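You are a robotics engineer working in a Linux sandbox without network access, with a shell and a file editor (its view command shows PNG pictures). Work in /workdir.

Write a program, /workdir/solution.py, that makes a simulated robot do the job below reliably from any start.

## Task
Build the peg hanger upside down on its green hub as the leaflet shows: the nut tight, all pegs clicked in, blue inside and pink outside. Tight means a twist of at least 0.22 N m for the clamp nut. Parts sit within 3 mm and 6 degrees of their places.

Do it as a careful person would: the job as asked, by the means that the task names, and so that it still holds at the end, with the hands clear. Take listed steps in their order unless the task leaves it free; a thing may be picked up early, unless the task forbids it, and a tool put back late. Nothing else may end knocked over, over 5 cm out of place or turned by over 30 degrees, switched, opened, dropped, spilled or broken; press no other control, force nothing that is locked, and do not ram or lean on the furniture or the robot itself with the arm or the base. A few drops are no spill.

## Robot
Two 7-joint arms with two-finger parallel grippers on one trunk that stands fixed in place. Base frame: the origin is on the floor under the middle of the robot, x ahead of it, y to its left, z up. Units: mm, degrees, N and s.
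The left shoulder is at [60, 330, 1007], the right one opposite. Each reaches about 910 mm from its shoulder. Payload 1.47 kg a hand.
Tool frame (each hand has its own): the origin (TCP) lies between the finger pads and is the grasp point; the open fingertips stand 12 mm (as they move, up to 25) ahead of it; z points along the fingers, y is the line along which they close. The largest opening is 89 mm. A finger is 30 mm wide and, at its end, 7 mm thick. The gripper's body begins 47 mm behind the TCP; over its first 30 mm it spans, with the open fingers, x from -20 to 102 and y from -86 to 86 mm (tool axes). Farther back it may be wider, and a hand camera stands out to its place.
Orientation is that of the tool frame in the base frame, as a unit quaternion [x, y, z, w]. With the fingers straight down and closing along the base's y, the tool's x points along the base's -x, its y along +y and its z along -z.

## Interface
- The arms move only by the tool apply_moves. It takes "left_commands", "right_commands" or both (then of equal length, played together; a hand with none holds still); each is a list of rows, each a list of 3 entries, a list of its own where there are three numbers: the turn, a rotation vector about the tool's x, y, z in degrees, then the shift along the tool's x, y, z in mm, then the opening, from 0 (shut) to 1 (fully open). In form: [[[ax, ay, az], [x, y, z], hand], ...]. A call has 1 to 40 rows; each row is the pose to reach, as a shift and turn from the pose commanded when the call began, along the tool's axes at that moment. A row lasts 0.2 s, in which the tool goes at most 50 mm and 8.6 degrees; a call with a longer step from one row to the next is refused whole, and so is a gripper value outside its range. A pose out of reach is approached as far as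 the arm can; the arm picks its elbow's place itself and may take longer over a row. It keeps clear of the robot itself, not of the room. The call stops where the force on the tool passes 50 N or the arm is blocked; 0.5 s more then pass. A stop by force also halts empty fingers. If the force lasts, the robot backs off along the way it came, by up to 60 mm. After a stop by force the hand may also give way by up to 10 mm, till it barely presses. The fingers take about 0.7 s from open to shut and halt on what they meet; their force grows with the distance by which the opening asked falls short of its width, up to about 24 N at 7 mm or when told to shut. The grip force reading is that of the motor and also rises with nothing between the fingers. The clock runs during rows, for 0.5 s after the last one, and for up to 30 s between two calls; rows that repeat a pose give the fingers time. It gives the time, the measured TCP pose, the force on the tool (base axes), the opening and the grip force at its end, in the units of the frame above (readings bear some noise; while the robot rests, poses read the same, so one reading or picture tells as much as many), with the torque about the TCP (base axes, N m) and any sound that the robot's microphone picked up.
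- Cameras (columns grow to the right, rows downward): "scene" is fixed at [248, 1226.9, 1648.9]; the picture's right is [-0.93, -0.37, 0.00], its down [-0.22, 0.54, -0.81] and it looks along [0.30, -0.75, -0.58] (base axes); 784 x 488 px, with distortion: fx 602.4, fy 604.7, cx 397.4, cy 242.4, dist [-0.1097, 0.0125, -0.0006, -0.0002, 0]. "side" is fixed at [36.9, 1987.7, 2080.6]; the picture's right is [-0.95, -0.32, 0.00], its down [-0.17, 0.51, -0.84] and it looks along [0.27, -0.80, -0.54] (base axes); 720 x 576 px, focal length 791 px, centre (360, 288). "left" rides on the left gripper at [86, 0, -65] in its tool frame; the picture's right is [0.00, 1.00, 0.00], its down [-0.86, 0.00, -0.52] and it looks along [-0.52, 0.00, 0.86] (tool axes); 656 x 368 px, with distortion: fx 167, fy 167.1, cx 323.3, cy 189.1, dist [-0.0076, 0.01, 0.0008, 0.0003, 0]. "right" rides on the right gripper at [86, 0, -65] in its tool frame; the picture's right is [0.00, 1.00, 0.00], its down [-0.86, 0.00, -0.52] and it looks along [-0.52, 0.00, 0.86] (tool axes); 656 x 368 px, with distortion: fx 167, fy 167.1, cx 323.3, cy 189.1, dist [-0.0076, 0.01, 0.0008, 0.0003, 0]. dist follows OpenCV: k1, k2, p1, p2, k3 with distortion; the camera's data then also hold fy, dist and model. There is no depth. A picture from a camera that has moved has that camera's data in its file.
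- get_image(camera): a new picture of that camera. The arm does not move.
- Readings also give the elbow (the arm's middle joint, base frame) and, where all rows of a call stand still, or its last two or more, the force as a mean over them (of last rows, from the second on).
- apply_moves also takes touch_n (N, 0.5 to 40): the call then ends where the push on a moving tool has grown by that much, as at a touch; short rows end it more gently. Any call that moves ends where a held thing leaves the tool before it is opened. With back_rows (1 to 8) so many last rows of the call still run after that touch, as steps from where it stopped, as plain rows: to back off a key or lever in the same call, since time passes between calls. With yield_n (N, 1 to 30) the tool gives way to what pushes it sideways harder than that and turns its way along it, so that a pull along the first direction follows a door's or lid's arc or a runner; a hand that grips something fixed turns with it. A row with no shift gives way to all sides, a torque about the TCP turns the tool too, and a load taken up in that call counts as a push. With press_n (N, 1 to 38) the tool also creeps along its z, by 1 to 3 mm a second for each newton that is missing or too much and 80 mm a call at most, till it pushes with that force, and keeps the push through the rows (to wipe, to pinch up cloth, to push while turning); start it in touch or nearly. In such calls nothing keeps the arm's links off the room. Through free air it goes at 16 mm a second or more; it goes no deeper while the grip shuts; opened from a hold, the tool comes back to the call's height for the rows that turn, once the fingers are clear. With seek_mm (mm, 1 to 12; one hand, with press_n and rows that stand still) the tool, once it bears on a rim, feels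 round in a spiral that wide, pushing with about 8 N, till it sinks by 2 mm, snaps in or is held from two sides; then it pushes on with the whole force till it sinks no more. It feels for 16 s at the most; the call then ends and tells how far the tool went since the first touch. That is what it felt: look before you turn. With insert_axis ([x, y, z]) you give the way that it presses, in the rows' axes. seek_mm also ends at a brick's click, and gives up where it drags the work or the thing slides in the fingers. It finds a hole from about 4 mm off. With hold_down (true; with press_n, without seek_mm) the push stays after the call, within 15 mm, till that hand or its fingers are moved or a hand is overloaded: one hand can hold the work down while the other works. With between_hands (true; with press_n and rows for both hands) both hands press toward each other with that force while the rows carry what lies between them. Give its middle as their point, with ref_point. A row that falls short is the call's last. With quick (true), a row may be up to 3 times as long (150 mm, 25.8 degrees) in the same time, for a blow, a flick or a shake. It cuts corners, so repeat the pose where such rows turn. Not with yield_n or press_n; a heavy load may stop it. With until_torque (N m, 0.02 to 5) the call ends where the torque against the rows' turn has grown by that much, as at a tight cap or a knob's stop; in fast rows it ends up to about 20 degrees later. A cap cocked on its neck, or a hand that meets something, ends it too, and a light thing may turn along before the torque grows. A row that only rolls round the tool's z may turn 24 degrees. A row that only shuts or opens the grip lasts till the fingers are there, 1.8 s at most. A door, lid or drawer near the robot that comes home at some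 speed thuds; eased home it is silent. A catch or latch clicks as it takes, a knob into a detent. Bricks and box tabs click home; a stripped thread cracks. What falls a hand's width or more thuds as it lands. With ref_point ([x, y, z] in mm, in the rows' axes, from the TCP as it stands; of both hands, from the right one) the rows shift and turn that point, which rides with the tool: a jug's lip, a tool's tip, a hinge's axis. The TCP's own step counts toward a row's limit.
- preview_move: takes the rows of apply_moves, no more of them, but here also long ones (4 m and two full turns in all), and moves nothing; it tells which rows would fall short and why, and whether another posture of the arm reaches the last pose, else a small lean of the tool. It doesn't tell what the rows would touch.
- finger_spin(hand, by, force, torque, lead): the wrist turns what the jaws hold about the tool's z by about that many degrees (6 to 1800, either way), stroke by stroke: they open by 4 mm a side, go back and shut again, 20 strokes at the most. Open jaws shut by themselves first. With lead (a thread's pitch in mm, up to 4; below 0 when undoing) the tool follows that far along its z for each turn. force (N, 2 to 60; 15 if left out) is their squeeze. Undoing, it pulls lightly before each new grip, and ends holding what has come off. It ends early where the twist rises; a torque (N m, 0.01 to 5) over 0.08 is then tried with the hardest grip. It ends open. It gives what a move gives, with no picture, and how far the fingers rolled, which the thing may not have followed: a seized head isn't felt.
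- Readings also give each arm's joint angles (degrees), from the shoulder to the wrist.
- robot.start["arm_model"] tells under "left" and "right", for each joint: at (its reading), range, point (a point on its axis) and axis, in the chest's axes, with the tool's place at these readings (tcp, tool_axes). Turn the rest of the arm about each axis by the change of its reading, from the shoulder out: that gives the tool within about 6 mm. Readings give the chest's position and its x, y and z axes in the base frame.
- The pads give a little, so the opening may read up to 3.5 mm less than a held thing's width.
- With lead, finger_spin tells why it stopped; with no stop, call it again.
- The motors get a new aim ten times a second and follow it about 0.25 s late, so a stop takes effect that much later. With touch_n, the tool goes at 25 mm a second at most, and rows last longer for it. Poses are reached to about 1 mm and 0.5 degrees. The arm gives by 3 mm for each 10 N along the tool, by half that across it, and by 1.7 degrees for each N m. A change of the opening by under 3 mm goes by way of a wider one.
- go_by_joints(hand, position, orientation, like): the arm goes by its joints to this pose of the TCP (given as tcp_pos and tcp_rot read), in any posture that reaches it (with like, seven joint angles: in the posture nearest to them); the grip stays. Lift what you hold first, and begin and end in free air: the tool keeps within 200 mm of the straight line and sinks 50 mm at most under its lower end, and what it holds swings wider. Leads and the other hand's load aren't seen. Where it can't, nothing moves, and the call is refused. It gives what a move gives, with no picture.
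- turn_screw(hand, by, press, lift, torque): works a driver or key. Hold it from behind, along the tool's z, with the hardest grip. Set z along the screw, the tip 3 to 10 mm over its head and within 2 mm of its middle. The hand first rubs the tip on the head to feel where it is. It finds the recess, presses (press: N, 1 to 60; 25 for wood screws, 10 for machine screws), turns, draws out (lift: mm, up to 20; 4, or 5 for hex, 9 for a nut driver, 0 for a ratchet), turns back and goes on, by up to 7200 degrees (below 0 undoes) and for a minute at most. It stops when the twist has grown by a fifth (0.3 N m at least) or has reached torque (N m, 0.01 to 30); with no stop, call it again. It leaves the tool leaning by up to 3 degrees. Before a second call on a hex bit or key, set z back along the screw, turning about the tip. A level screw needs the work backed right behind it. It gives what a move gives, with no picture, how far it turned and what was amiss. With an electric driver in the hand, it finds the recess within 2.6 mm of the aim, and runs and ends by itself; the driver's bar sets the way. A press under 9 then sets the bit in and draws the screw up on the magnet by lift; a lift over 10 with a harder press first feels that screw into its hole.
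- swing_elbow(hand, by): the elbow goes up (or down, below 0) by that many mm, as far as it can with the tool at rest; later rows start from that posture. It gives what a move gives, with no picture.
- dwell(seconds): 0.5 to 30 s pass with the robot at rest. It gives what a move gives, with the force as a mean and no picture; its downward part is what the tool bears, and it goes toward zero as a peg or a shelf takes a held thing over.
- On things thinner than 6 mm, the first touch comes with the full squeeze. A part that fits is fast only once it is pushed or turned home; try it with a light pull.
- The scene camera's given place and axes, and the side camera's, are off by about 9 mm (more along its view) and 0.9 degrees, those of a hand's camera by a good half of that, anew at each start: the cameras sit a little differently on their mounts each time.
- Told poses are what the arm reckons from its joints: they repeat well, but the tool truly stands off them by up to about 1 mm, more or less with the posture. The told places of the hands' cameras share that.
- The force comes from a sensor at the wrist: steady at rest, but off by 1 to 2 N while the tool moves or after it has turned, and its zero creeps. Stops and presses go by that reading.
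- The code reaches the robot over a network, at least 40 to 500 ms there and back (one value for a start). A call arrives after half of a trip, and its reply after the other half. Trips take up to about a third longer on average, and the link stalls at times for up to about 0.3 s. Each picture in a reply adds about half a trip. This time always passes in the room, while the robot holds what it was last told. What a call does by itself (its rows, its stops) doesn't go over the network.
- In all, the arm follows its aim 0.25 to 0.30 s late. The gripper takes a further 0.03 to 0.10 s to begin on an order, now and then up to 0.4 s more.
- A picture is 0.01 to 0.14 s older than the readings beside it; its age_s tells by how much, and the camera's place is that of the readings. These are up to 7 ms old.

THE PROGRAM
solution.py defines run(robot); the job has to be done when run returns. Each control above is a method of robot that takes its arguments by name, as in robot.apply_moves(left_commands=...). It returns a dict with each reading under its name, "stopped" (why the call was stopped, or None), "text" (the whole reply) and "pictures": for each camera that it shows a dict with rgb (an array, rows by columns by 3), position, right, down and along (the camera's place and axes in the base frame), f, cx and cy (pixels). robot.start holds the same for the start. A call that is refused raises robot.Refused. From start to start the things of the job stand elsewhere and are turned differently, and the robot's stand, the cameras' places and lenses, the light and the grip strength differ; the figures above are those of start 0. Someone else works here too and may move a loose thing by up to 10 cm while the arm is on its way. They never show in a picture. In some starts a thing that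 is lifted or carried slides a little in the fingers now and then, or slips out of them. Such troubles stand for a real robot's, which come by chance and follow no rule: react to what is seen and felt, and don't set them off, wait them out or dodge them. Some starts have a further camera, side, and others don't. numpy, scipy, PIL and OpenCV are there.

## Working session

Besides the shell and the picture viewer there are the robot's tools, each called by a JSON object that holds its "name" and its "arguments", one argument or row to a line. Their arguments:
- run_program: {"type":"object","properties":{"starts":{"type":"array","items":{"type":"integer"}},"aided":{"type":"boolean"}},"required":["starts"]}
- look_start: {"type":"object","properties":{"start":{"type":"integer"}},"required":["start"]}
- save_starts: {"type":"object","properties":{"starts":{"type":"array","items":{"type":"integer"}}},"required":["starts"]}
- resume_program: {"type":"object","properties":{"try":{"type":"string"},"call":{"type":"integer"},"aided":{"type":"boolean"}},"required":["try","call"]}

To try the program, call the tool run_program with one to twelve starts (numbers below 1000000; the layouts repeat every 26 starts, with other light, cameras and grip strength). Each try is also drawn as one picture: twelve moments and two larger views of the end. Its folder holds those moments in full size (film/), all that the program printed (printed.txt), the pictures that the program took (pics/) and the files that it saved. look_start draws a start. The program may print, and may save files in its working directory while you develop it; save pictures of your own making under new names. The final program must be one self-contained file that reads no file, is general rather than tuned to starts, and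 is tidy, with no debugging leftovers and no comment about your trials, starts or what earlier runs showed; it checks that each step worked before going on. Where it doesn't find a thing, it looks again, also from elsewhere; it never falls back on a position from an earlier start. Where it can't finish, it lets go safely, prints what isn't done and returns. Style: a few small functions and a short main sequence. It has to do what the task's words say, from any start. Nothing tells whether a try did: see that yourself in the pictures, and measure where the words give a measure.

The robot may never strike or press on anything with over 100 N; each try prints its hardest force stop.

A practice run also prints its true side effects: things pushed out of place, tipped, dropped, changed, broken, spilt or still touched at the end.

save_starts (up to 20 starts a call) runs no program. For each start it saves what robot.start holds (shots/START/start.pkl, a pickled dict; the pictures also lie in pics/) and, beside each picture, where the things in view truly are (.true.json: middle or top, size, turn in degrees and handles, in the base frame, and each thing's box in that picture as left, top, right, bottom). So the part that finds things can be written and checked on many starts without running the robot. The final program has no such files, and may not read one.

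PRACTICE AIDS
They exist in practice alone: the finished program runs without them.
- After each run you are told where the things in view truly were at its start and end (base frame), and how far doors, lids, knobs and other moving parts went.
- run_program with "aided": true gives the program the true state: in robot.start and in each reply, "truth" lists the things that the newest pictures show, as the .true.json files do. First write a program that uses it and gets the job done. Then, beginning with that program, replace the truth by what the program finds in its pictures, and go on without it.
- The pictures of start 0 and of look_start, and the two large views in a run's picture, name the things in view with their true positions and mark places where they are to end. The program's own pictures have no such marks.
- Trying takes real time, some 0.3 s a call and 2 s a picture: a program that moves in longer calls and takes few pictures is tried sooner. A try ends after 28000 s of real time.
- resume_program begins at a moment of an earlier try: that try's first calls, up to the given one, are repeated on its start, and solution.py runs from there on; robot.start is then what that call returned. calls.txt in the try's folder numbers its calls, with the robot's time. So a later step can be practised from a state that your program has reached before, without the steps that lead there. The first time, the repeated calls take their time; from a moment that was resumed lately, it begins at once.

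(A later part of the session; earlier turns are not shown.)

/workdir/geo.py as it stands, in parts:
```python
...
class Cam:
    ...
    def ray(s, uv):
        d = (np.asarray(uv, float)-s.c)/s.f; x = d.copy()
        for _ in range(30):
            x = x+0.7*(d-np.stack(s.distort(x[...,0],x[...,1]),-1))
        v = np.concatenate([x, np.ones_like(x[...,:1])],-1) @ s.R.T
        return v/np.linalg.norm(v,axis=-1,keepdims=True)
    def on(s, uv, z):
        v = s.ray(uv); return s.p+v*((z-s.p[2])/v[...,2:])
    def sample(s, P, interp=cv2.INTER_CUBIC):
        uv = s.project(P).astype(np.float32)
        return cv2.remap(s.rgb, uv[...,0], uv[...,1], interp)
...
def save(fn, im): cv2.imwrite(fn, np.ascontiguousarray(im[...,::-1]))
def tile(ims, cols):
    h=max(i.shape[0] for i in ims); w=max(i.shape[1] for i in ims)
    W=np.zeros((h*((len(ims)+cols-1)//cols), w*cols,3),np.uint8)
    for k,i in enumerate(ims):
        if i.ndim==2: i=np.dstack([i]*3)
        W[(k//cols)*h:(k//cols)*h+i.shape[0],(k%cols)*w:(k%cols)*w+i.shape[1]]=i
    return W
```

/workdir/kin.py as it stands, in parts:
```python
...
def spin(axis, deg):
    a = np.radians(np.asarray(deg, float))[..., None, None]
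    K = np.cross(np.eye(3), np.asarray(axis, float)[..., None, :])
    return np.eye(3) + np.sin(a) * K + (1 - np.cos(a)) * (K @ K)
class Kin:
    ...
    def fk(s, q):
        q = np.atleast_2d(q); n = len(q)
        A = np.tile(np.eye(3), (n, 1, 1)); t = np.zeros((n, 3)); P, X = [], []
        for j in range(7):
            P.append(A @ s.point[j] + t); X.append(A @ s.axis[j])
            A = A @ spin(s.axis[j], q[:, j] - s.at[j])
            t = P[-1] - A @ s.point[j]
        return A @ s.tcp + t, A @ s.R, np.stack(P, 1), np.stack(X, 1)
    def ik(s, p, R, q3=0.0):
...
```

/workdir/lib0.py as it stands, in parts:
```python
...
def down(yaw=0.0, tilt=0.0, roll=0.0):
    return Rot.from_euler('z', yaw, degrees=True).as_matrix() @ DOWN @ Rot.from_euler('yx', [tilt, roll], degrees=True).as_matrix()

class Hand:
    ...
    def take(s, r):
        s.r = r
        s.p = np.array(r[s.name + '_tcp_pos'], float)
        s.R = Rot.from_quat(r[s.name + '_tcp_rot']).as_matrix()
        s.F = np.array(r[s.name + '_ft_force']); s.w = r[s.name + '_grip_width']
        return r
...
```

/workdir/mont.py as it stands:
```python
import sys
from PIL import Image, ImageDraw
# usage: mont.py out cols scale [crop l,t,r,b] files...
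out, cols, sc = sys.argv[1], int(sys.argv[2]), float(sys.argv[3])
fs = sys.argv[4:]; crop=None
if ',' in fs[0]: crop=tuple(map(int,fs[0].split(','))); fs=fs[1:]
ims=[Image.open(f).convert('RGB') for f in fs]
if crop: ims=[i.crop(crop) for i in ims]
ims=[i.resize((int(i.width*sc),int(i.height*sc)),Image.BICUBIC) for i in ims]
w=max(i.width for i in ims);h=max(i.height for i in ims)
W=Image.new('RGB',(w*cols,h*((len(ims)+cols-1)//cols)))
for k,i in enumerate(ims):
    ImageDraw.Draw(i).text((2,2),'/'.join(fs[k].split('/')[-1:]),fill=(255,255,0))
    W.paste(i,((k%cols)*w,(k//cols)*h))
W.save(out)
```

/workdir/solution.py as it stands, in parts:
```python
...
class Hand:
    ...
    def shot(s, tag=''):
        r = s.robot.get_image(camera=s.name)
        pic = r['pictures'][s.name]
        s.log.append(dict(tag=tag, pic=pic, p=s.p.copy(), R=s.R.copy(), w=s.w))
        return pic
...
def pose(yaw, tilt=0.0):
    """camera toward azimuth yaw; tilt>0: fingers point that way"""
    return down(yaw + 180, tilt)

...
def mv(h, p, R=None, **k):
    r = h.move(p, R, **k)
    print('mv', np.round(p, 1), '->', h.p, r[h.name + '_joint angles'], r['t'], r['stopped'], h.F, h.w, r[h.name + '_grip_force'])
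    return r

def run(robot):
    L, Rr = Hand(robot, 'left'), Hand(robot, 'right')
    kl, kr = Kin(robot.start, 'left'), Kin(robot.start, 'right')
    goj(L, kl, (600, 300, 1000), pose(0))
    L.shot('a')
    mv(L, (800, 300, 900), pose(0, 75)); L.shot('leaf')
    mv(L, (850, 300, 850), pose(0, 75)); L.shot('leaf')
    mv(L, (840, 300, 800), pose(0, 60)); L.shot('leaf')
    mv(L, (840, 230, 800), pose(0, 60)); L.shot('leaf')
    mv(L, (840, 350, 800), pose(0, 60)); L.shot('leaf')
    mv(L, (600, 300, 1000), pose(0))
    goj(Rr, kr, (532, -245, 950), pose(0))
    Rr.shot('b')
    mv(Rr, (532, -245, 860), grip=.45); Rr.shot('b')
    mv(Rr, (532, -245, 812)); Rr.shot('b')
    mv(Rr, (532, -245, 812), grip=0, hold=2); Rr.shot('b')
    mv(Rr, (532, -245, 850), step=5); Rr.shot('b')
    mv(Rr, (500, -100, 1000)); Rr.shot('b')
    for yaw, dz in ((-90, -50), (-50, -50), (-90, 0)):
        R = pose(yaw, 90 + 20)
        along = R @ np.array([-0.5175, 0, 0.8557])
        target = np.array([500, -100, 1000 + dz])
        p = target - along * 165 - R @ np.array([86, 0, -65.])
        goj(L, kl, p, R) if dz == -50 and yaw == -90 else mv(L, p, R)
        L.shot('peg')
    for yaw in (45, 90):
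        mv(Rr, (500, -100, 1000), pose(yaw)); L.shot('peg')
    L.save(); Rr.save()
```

```bash
cd /workdir; cat > t5.py <<'EOF'
from geo import *
np.set_printoptions(suppress=True,precision=0,linewidth=150)
st=pickle.load(open('shots/0/start.pkl','rb'))
L=pickle.load(open('runs/003_start0/left_log.pkl','rb')); x=np.load('tmp/cal0.npy')
C=[Cam(l['pic'],x[:3],x[3:]) for l in L]
S=Cam(st['pictures']['scene'])
print(S.on([[205,385],[323,272],[142,351]],720))
print(C[11].on(np.array([[1102-787,131],[1394-787,167]])/1.2,720))
def tri(obs):
    A=np.zeros((3,3));b=np.zeros(3)
    for c,uv in obs:
        v=c.ray(np.array(uv,float)); M=np.eye(3)-np.outer(v,v); A+=M; b+=M@c.p
    return np.linalg.solve(A,b)
print(tri([(S,(122,261)),(C[11],((1402-787)/1.2,383/1.2))]))
print(tri([(S,(263.5,167)),(C[11],((1077-787)/1.2,385/1.2))]))
print(S.on([[75,410],[366,128],[548,150]],720))
EOF
python3 t5.py
```

```text
[[ 906.  626.  720.]
 [ 853.  210.  720.]
 [1091.  601.  720.]]
[[874. 217. 720.]
 [932. 644. 720.]]
[1055.  602.  981.]
[988. 209. 984.]
[[1108.  784.  720.]
 [1095. -587.  720.]
 [ 452. -663.  720.]]
```

```bash
cd /workdir; python3 - <<'EOF'
s=open('solution.py').read()
a=s.index("    mv(L, (800, 300, 900)"); b=s.index("    mv(L, (600, 300, 1000), pose(0))")
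s=s[:a]+"""    mv(L, (850, 430, 860), pose(0, 75)); L.shot('leaf')
    mv(L, (890, 430, 800), pose(0, 75)); L.shot('leaf')
    mv(L, (875, 300, 770), pose(0, 65)); L.shot('leaf')
    mv(L, (885, 430, 760), pose(0, 65)); L.shot('leaf')
    mv(L, (800, 350, 900), pose(0, 60))
"""+s[b:]
open('solution.py','w').write(s)
EOF
```

```text
(no output)
```

{"name": "run_program", "arguments": {
  "starts": [0],
  "aided": true
}}

```text
start 0: the program ran to its end; ended at 47 s after 34 calls; force stops 0; side effects: ph blue2 is still touched; picture: runs/004_start0/film.png
truly, at the start (base frame, mm): hanger arm middle [537.0, 418.0, 727.0], turned 44.0 degrees; hanger arm middle [597.0, 323.0, 727.0], turned 175.0 degrees; hanger arm middle [500.0, 210.0, 727.0], turned 75.0 degrees; hanger arm middle [718.0, 401.0, 727.0], turned 175.0 degrees; hanger arm middle [779.0, 285.0, 727.0], turned 51.0 degrees; swivel peg middle [532.0, -185.0, 767.0], turned 0.0 degrees; swivel peg middle [580.0, -185.0, 767.0], turned 0.0 degrees; swivel peg middle [628.0, -245.0, 767.0], turned 0.0 degrees; swivel peg middle [676.0, -185.0, 767.0], turned 0.0 degrees; swivel peg middle [532.0, -245.0, 767.0], turned 0.0 degrees; swivel peg middle [724.0, -245.0, 767.0], turned 0.0 degrees; swivel peg middle [628.0, -185.0, 767.0], turned 0.0 degrees; swivel peg middle [724.0, -185.0, 767.0], turned 0.0 degrees; swivel peg middle [676.0, -245.0, 767.0], turned 0.0 degrees; swivel peg middle [580.0, -245.0, 767.0], turned 0.0 degrees; clamp nut middle [588.0, -83.0, 731.0], turned 47.0 degrees
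truly, at the end (base frame, mm): hanger arm middle [537.0, 418.0, 727.0], turned 44.0 degrees; hanger arm middle [597.0, 323.0, 727.0], turned 175.0 degrees; hanger arm middle [500.0, 210.0, 727.0], turned 75.0 degrees; hanger arm middle [718.0, 401.0, 727.0], turned 175.0 degrees; hanger arm middle [779.0, 285.0, 727.0], turned 51.0 degrees; swivel peg middle [532.0, -185.0, 767.0], turned 0.0 degrees; swivel peg middle [580.0, -185.0, 767.0], turned 0.0 degrees; swivel peg middle [628.0, -245.0, 767.0], turned 0.0 degrees; swivel peg middle [676.0, -185.0, 767.0], turned 0.0 degrees; swivel peg middle [500.0, -100.0, 956.0], turned 90.0 degrees; swivel peg middle [724.0, -245.0, 767.0], turned 0.0 degrees; swivel peg middle [628.0, -185.0, 767.0], turned 0.0 degrees; swivel peg middle [724.0, -185.0, 767.0], turned 0.0 degrees; swivel peg middle [676.0, -245.0, 767.0], turned 0.0 degrees; swivel peg middle [580.0, -245.0, 767.0], turned 0.0 degrees; clamp nut middle [588.0, -83.0, 731.0], turned 47.0 degrees
goj [ 600  300 1000] [ 3. 13.  0. 96.  0. 72.  3.] [0.] -> [599.7 300.1 999.8] [4.1, 12.6, -1.1, 95.9, 0.3, 71.5, 3.2] 4.0 t: 4.0
mv [850 430 860] -> [851.8 428.8 863.2] [-27.2, 66.4, 27.5, 83.7, -12.0, -37.7, -19.0] 7.0 None [ 1.7 -0.2  0.9] 88.9 0.0
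mv [890 430 800] -> [889.4 429.3 796.6] [-22.8, 84.5, 29.3, 59.4, -18.3, -31.1, -18.0] 8.6 None [ 0.6  0.4 -0.2] 88.9 0.0
mv [875 300 770] -> [875.1 302.3 770.6] [-3.0, 75.4, 15.5, 68.4, 14.8, -30.3, -26.1] 11.1 None [0.9 0.2 0. ] 88.9 0.0
mv [885 430 760] -> [884.5 432.  759.4] [-21.1, 81.6, 25.7, 61.9, -8.8, -23.0, -21.7] 12.8 None [ 0.2  0.5 -0.2] 88.9 0.2
mv [800 350 900] -> [801.5 346.7 900.7] [-13.7, 42.0, 18.8, 103.8, 15.1, -25.5, -24.4] 15.7 None [ 0.9  0.5 -0.4] 88.9 0.1
mv [ 600  300 1000] -> [600.1 299.6 999.5] [25.0, 13.9, -24.7, 95.6, 6.0, 71.9, -1.0] 18.9 None [0.9 0.  0.3] 88.9 0.2
goj [ 532 -245  950] [ 10.   3.   0. 117.   0.  61.  10.] [0.] -> [ 531.8 -244.7  950.2] [8.3, 2.8, 2.0, 116.5, -0.2, 60.6, 10.5] 22.3 t: 22.3
mv [ 532 -245  860] -> [ 532.2 -245.   859.8] [8.2, 9.9, 2.0, 123.8, -0.6, 46.2, 10.8] 24.0 None [ 0.1  1.  -0.6] 39.9 0.1
mv [ 532 -245  812] -> [ 531.3 -245.4  811.7] [8.3, 15.1, 1.9, 126.1, -0.9, 38.7, 11.0] 25.4 None [ 0.2  0.7 -0.5] 39.9 0.1
mv [ 532 -245  812] -> [ 532.1 -245.   811.9] [8.3, 15.1, 1.9, 125.9, -0.9, 38.7, 11.1] 27.5 None [ 0.1  0.5 -0.3] 12.2 23.5
mv [ 532 -245  850] -> [ 532.6 -245.   850.4] [8.2, 10.8, 2.1, 124.3, -0.6, 44.7, 10.9] 30.2 None [-0.1  0.7 -1. ] 12.2 23.8
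mv [ 500 -100 1000] -> [499.1 -99.2 999.4] [18.0, 4.1, 10.1, 106.8, -0.7, 69.3, 28.1] 32.2 None [ 0.4  0.6 -1.1] 12.2 24.0
goj [500. -29. 923.] [  14.   40.    0.  119.  110.  104. -159.] [0.] -> [500.  -29.2 923.4] [12.0, 40.2, 2.1, 118.7, 109.4, 102.5, -159.3] 37.3 t: 37.3
mv [454.1 -45.3 923.4] -> [453.5 -45.  923.7] [47.0, 27.2, -8.1, 147.8, 170.9, 105.6, -175.4] 39.5 None [0.4 0.6 0.2] 88.9 0.2
mv [500.  -28.6 973.4] -> [500.4 -27.9 973.1] [36.8, 34.8, -24.4, 122.9, 120.7, 112.6, -149.9] 41.7 None [-0.8  0.2 -0.1] 88.9 0.0
mv [ 500 -100 1000] -> [ 500.9 -101.  1000.3] [16.4, 4.1, 11.4, 106.6, -0.8, 69.3, -16.9] 43.9 None [ 0.3  1.  -0.2] 12.2 24.2
mv [ 500 -100 1000] -> [ 500.   -99.8 1000.2] [15.1, 4.1, 12.9, 106.7, -0.9, 69.3, -61.7] 46.3 None [ 0.1  0.4 -0.8] 12.2 23.8
```

```bash
cd /workdir; ls runs/004_start0/pics/*.png | tr '\n' ' '; python3 - <<'EOF'
from geo import *
L=pickle.load(open('runs/004_start0/left_log.pkl','rb')); R=pickle.load(open('runs/004_start0/right_log.pkl','rb'))
up=lambda im,s:cv2.resize(im,None,fx=s,fy=s,interpolation=cv2.INTER_CUBIC)
save('tmp/a.png',tile([up(l['pic']['rgb'][::-1,::-1][40:330,130:530],2) for l in L[1:5]],2))
save('tmp/b.png',tile([up(l['pic']['rgb'][::-1,::-1][20:360,230:430],2.6) for l in L[5:]]+[up(R[-1]['pic']['rgb'][20:360,230:430],2.6)],3))
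EOF
```

```text
runs/004_start0/pics/000_left.png runs/004_start0/pics/000_right.png runs/004_start0/pics/000_scene.png runs/004_start0/pics/000_side.png runs/004_start0/pics/002_left.png runs/004_start0/pics/005_left.png runs/004_start0/pics/007_left.png runs/004_start0/pics/009_left.png runs/004_start0/pics/012_left.png runs/004_start0/pics/017_right.png runs/004_start0/pics/020_right.png runs/004_start0/pics/022_right.png runs/004_start0/pics/024_right.png runs/004_start0/pics/027_right.png runs/004_start0/pics/029_right.png runs/004_start0/pics/032_left.png runs/004_start0/pics/034_left.png runs/004_start0/pics/036_left.png runs/004_start0/pics/039_left.png runs/004_start0/pics/041_left.png 
```

View /workdir/tmp/a.png

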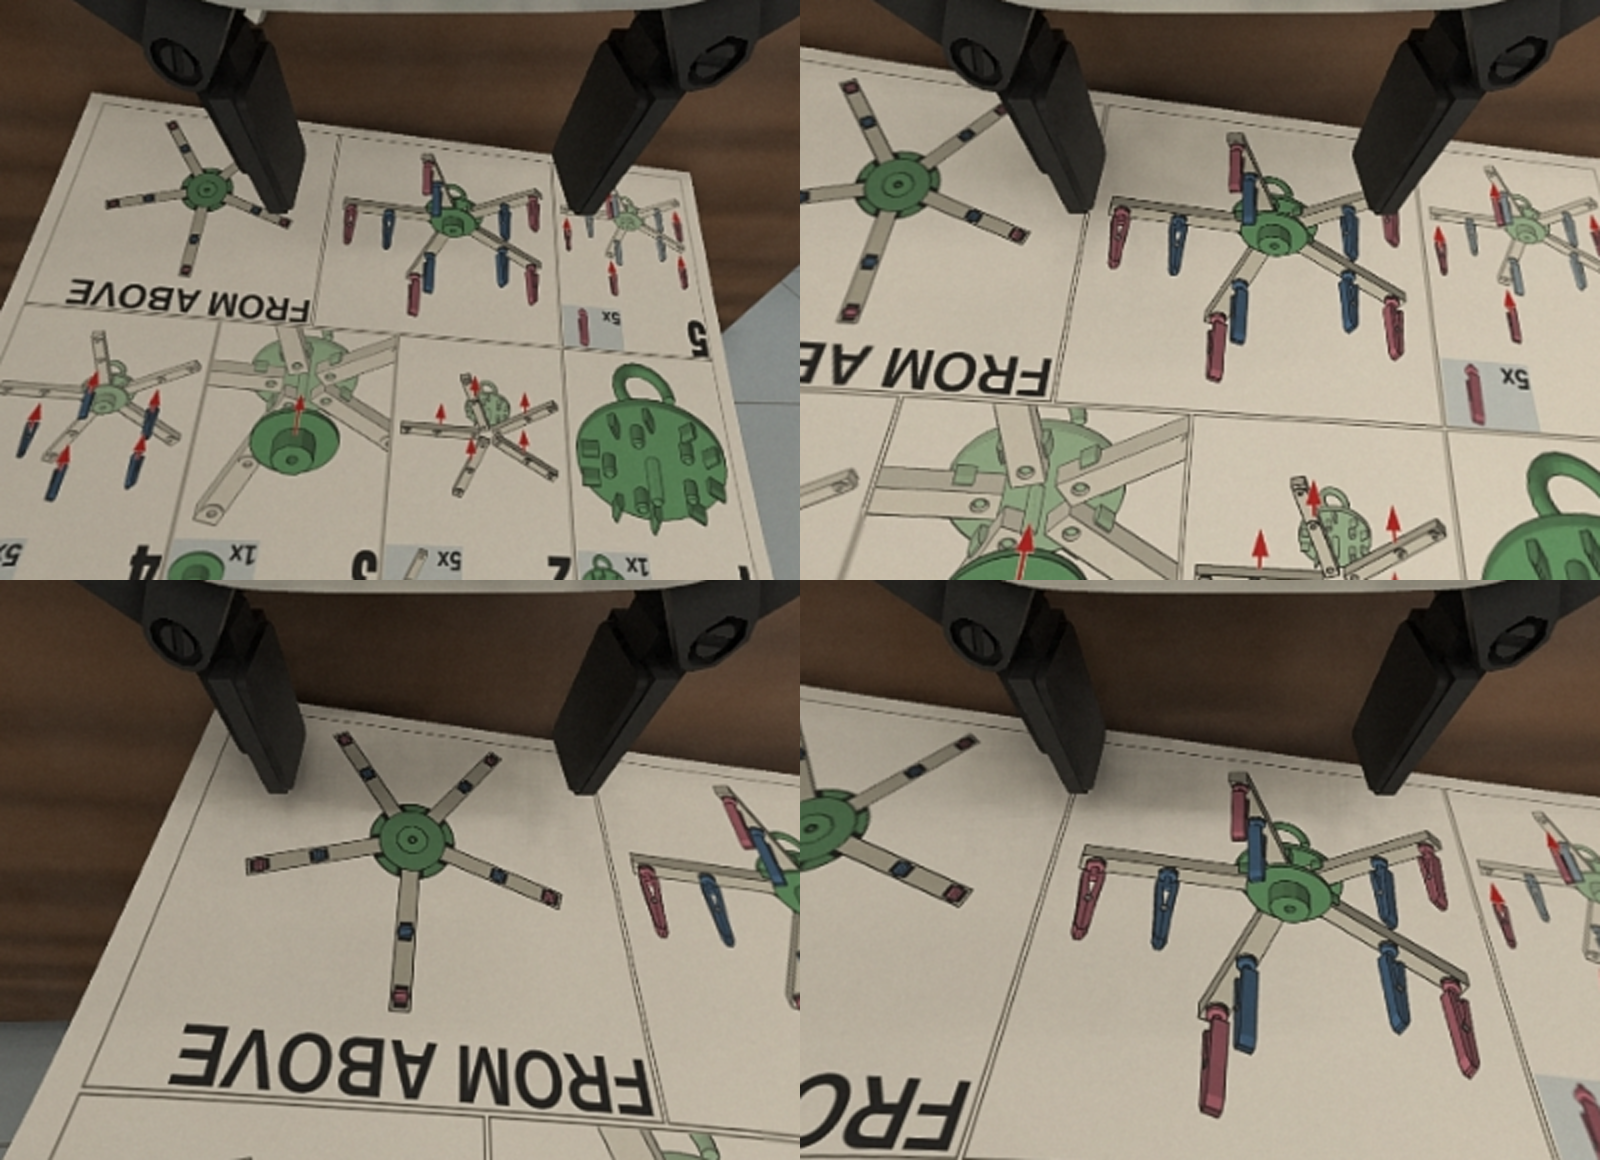

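View /workdir/tmp/b.png

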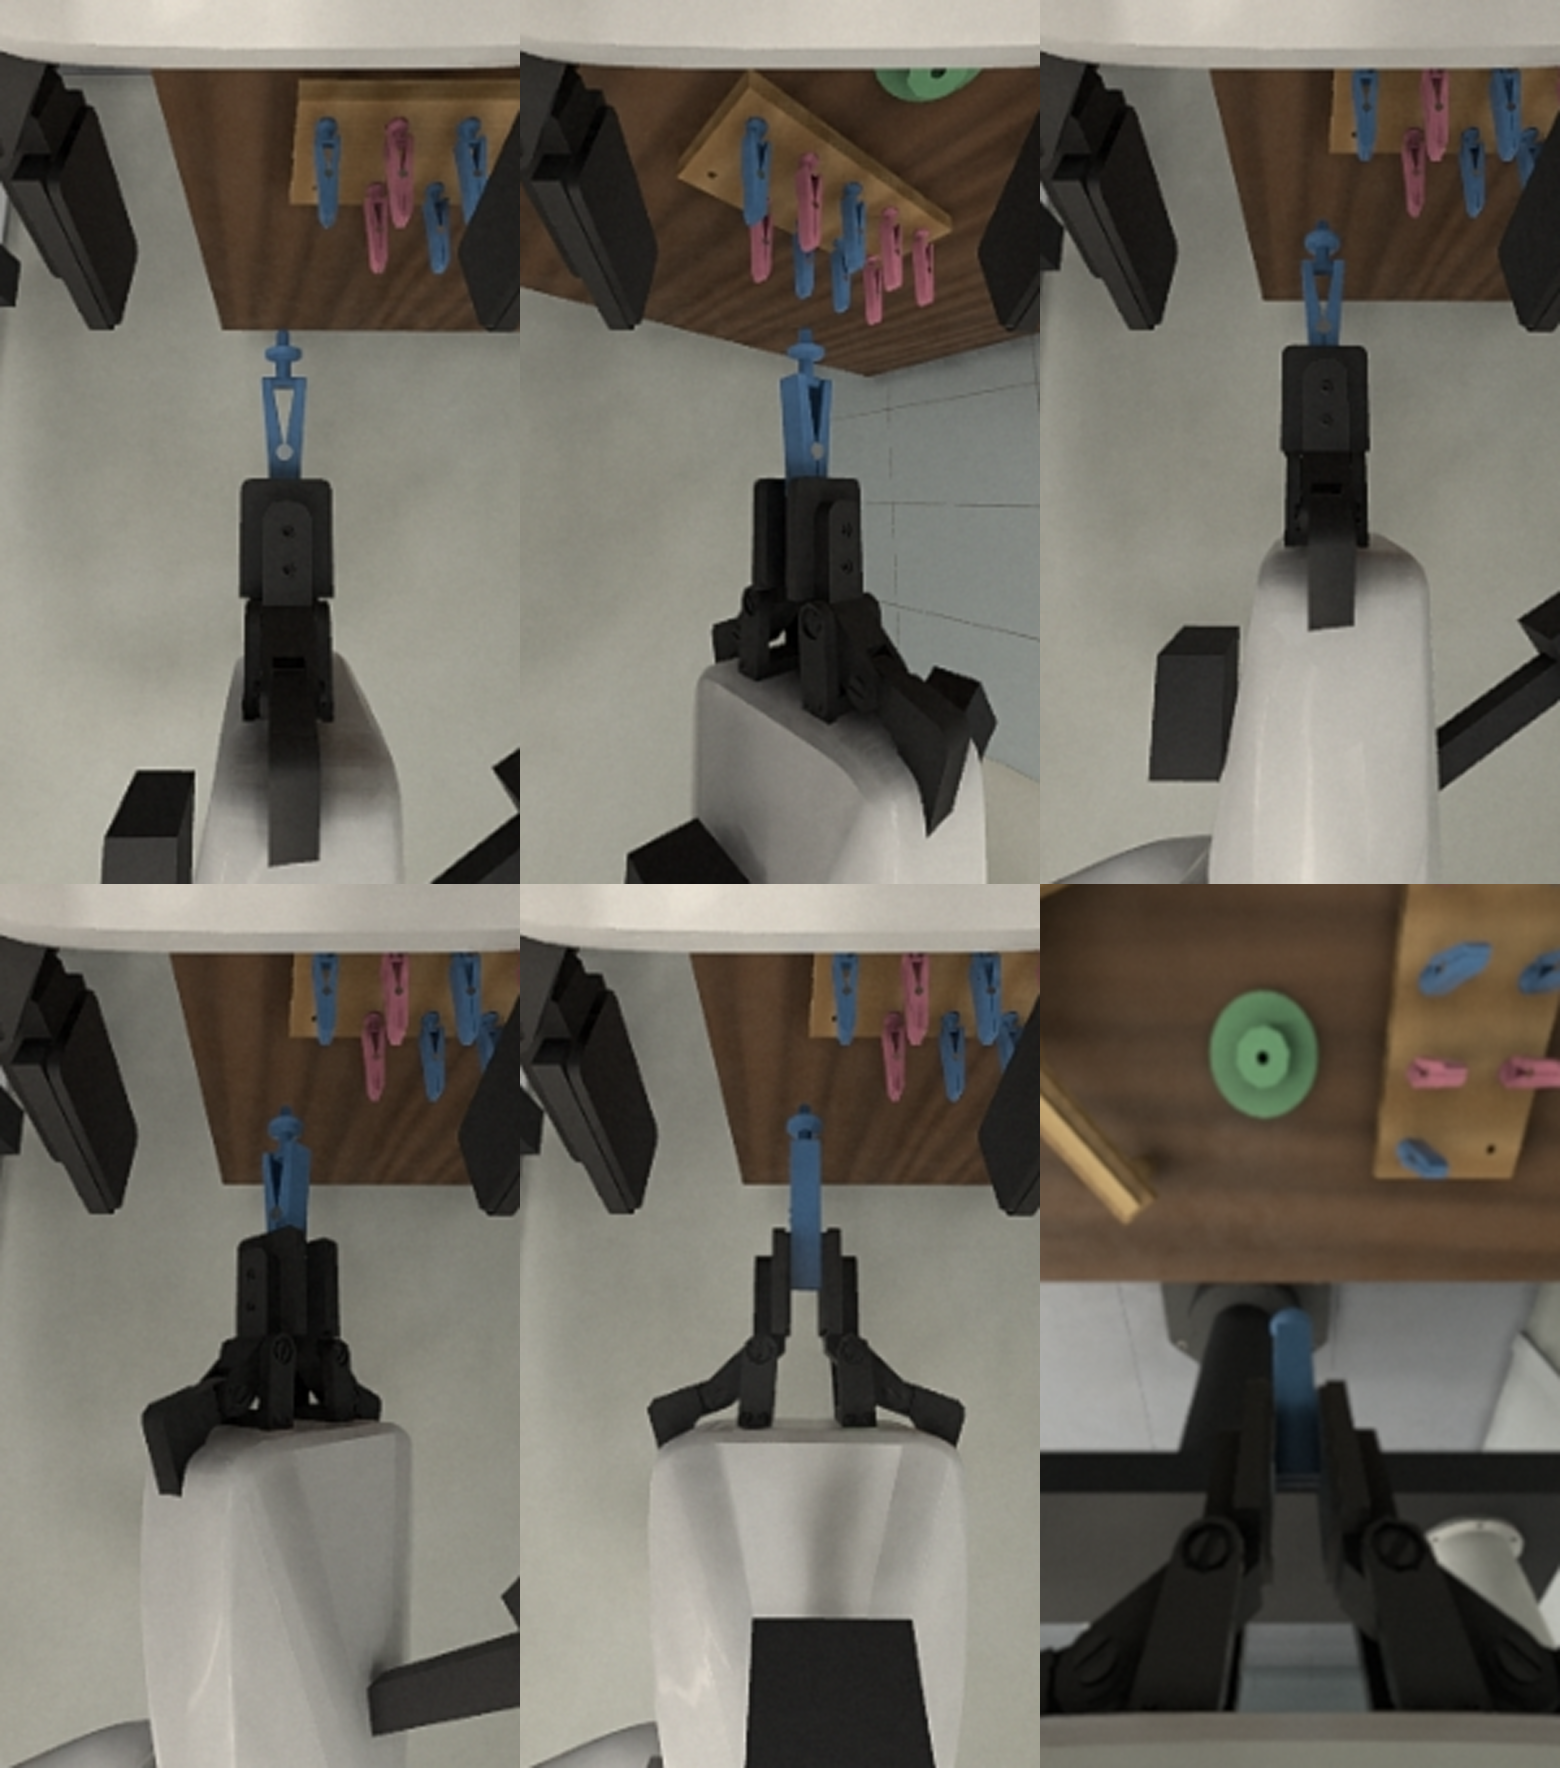

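```bash
cd /workdir; cat > t6.py <<'EOF'
from geo import *
L=pickle.load(open('runs/004_start0/left_log.pkl','rb')); x=np.load('tmp/cal0.npy')
C=[Cam(l['pic'],x[:3],x[3:]) for l in L]
def sec(c,y,x0,x1,z0,z1,res,st):
    X,Z=np.meshgrid(np.arange(x0,x1,res),np.arange(z1,z0,-res))
    im=c.sample(np.stack([499.1+X,0*X+y,999.4+Z],-1)); im=np.clip(im*1.3,0,255).astype(np.uint8)
    for v in range(int(np.ceil(z0/st))*st,z1,st):
        r=int((z1-v)/res); im[r,::3]=(255,255,0); cv2.putText(im,str(v),(0,r),0,.45,(255,0,0),1)
    for v in range(int(np.ceil(x0/st))*st,x1,st):
        r=int((v-x0)/res); im[::3,r]=(255,255,0); cv2.putText(im,str(v),(r,12),0,.45,(255,0,0),1)
    return im
a=sec(C[5],-99.2,-20,20,-92,8,.1,10); b=sec(C[9],-99.2,-30,30,-92,8,.1,10); c=sec(C[7],-99.2,-90,110,-50,200,.25,20)
save('tmp/a.png',np.hstack([a[:1000],b[:1000],c[:1000]]))
EOF
python3 t6.py
```

```text
(no output)
```

View /workdir/tmp/a.png

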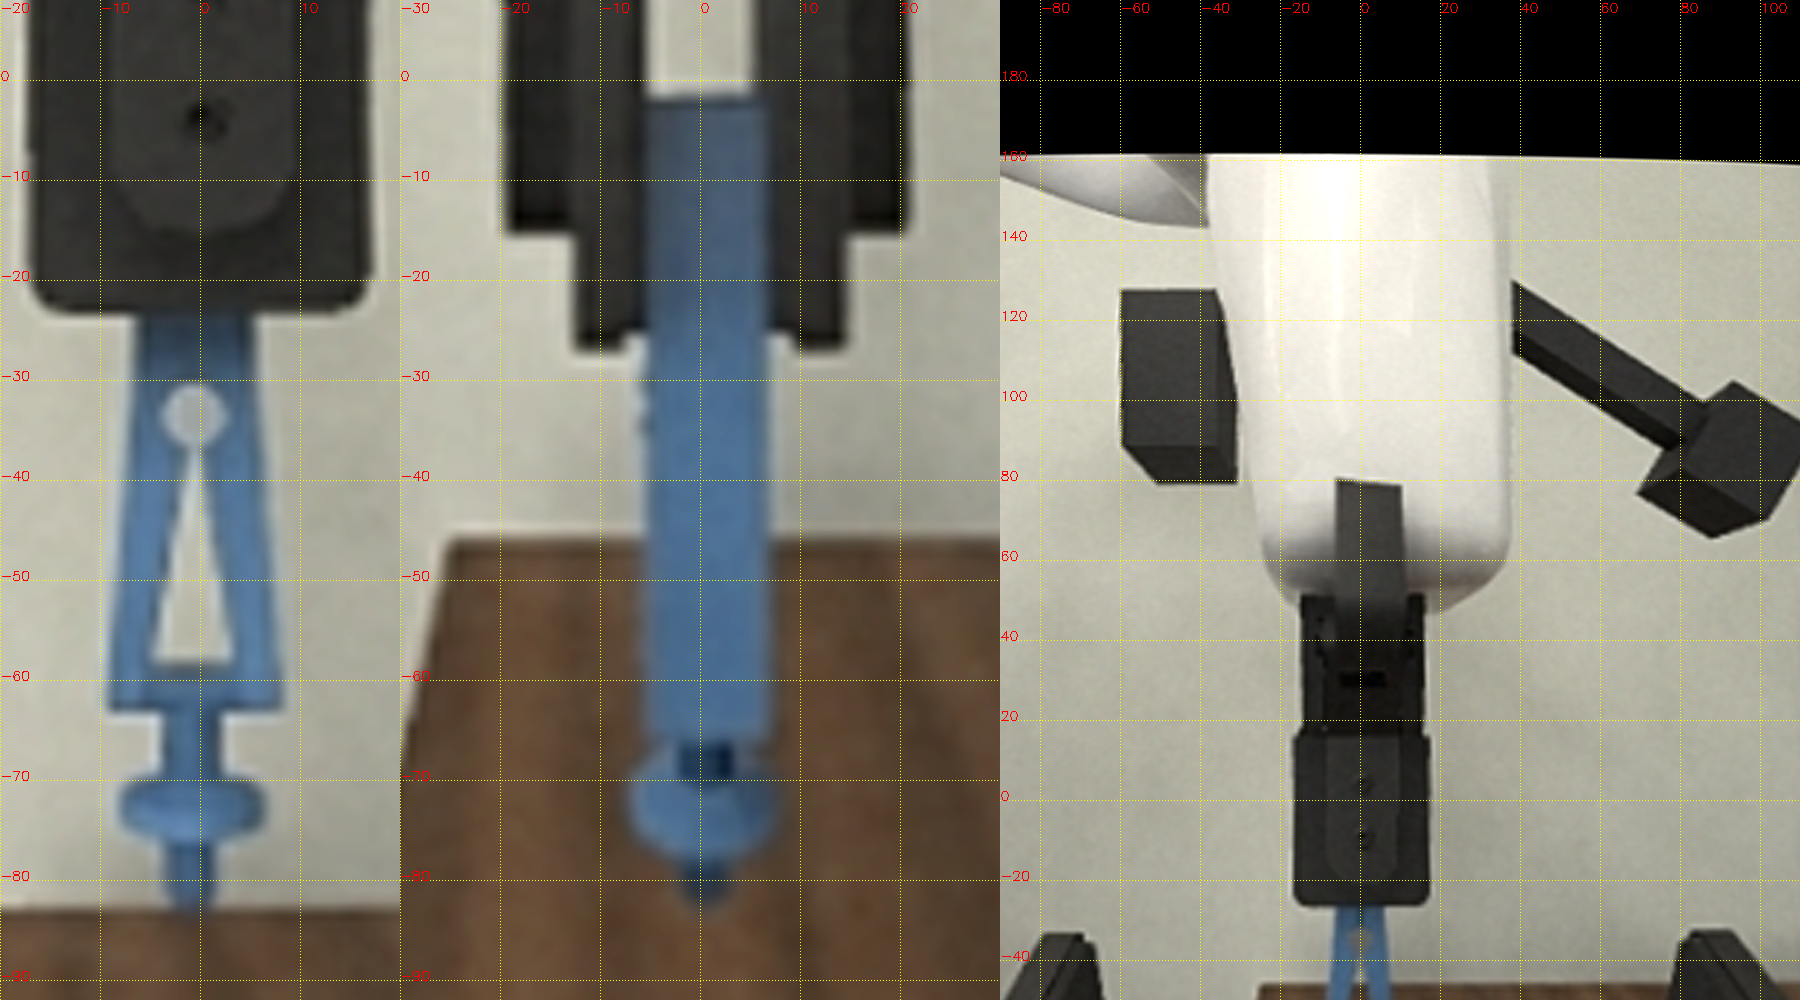

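```bash
cd /workdir
cat lib0.py kin.py > solution.py; cat >> solution.py <<'EOF'

def pose(yaw, tilt=0.0):
    return down(yaw + 180, tilt)
CAM, ALONG = np.array([86, 0, -65.]), np.array([-0.5175, 0, 0.8557])
def goj(h, k, p, R):
    q, e = k.ik(p, R)
    r = h.take(h.robot.go_by_joints(hand=h.name, position=[float(x) for x in p], orientation=[float(x) for x in Rot.from_matrix(R).as_quat()], like=[float(x) for x in q[0]]))
def path(h, k, p, R):
    q1, e = k.ik(p, R); q0, _ = k.ik(h.p, h.R)
    n = 2
    while True:
        P, A, _, _ = k.fk(q0 + np.linspace(0, 1, n + 1)[:, None] * (q1 - q0))
        if np.linalg.norm(np.diff(P, axis=0), axis=1).max() < 45 and Rot.from_matrix(A[:-1].transpose(0, 2, 1) @ A[1:]).magnitude().max() < np.radians(7.5): break
        n += 1
    P, A = P[1:], A[1:]
    for i in range(0, n, 36):
        rows = [[list(Rot.from_matrix(h.R.T @ a).as_rotvec(degrees=True)), list(h.R.T @ (x - h.p)), h.grip] for x, a in zip(P[i:i + 36], A[i:i + 36])]
        r = h.rows(rows + [rows[-1]] * 3)
    print(h.name, np.round(p), np.round(q1[0]), e.round(1), '->', np.round(h.p - p, 1), r[h.name + '_joint angles'], r['t'])
def view(h, k, target, dyaw, dist, lean):
    d = target - k.point[0]; az = np.degrees(np.arctan2(d[1], d[0]))
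    for t in range(lean, 60, 5):
        R = spin([np.sin(np.radians(az)), -np.cos(np.radians(az)), 0], t) @ pose(az + dyaw)
        p = target - R @ (CAM + dist * ALONG)
        q, e = k.ik(p, R)
        if e[0] < 1 and q[0, 3] > 45: break
    path(h, k, p, R); h.shot('cal')
def run(robot):
    H = {n: Hand(robot, n) for n in ('right', 'left')}
    K = {n: Kin(robot.start, n) for n in H}
    th = robot.start['truth']
    print(str(th)[:300])
    th = th['things'] if isinstance(th, dict) and 'things' in th else th
    P = np.array([t['centre'] for t in th if t['name'] == 'swivel peg'])
    hub = np.r_[(P.min(0) + P.max(0))[:2] / 2 + [14, 315], 792]
    park = lambda s: (np.array([400, 400 * s, 1050]), pose(0, 0))
    for n, s in (('right', -1), ('left', 1)):
        goj(H[n], K[n], *park(s))
    for n, s in (('right', -1), ('left', 1)):
        h, k = H[n], K[n]
        for y in (330, 50):
            R = pose(0, 31); path(h, k, np.array([580, y * s, 1100]) - R @ CAM, R); h.shot('survey')
        for v in ((0, 260, 25), (-140, 190, 0), (-70, 170, 0), (0, 170, 0), (70, 170, 0), (140, 190, 0), (100, 200, 30), (0, 160, 35)):
            view(h, k, hub, *v)
        path(h, k, h.p + [0, 0, 60], h.R)
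        if n == 'right':
            for v in ((0, 230, 20), (90, 220, 10), (-90, 220, 10)):
                view(h, k, hub + [-14, -315, -10], *v); h.log[-1]['tag'] = 'rack'
        else:
            for v in ((0, 260, 25), (90, 250, 0), (-90, 250, 0)):
                view(h, k, hub + [-40, 270, -60], *v); h.log[-1]['tag'] = 'arms'
        path(h, k, *park(s))
        h.save()
EOF
```

```text
(no output)
```

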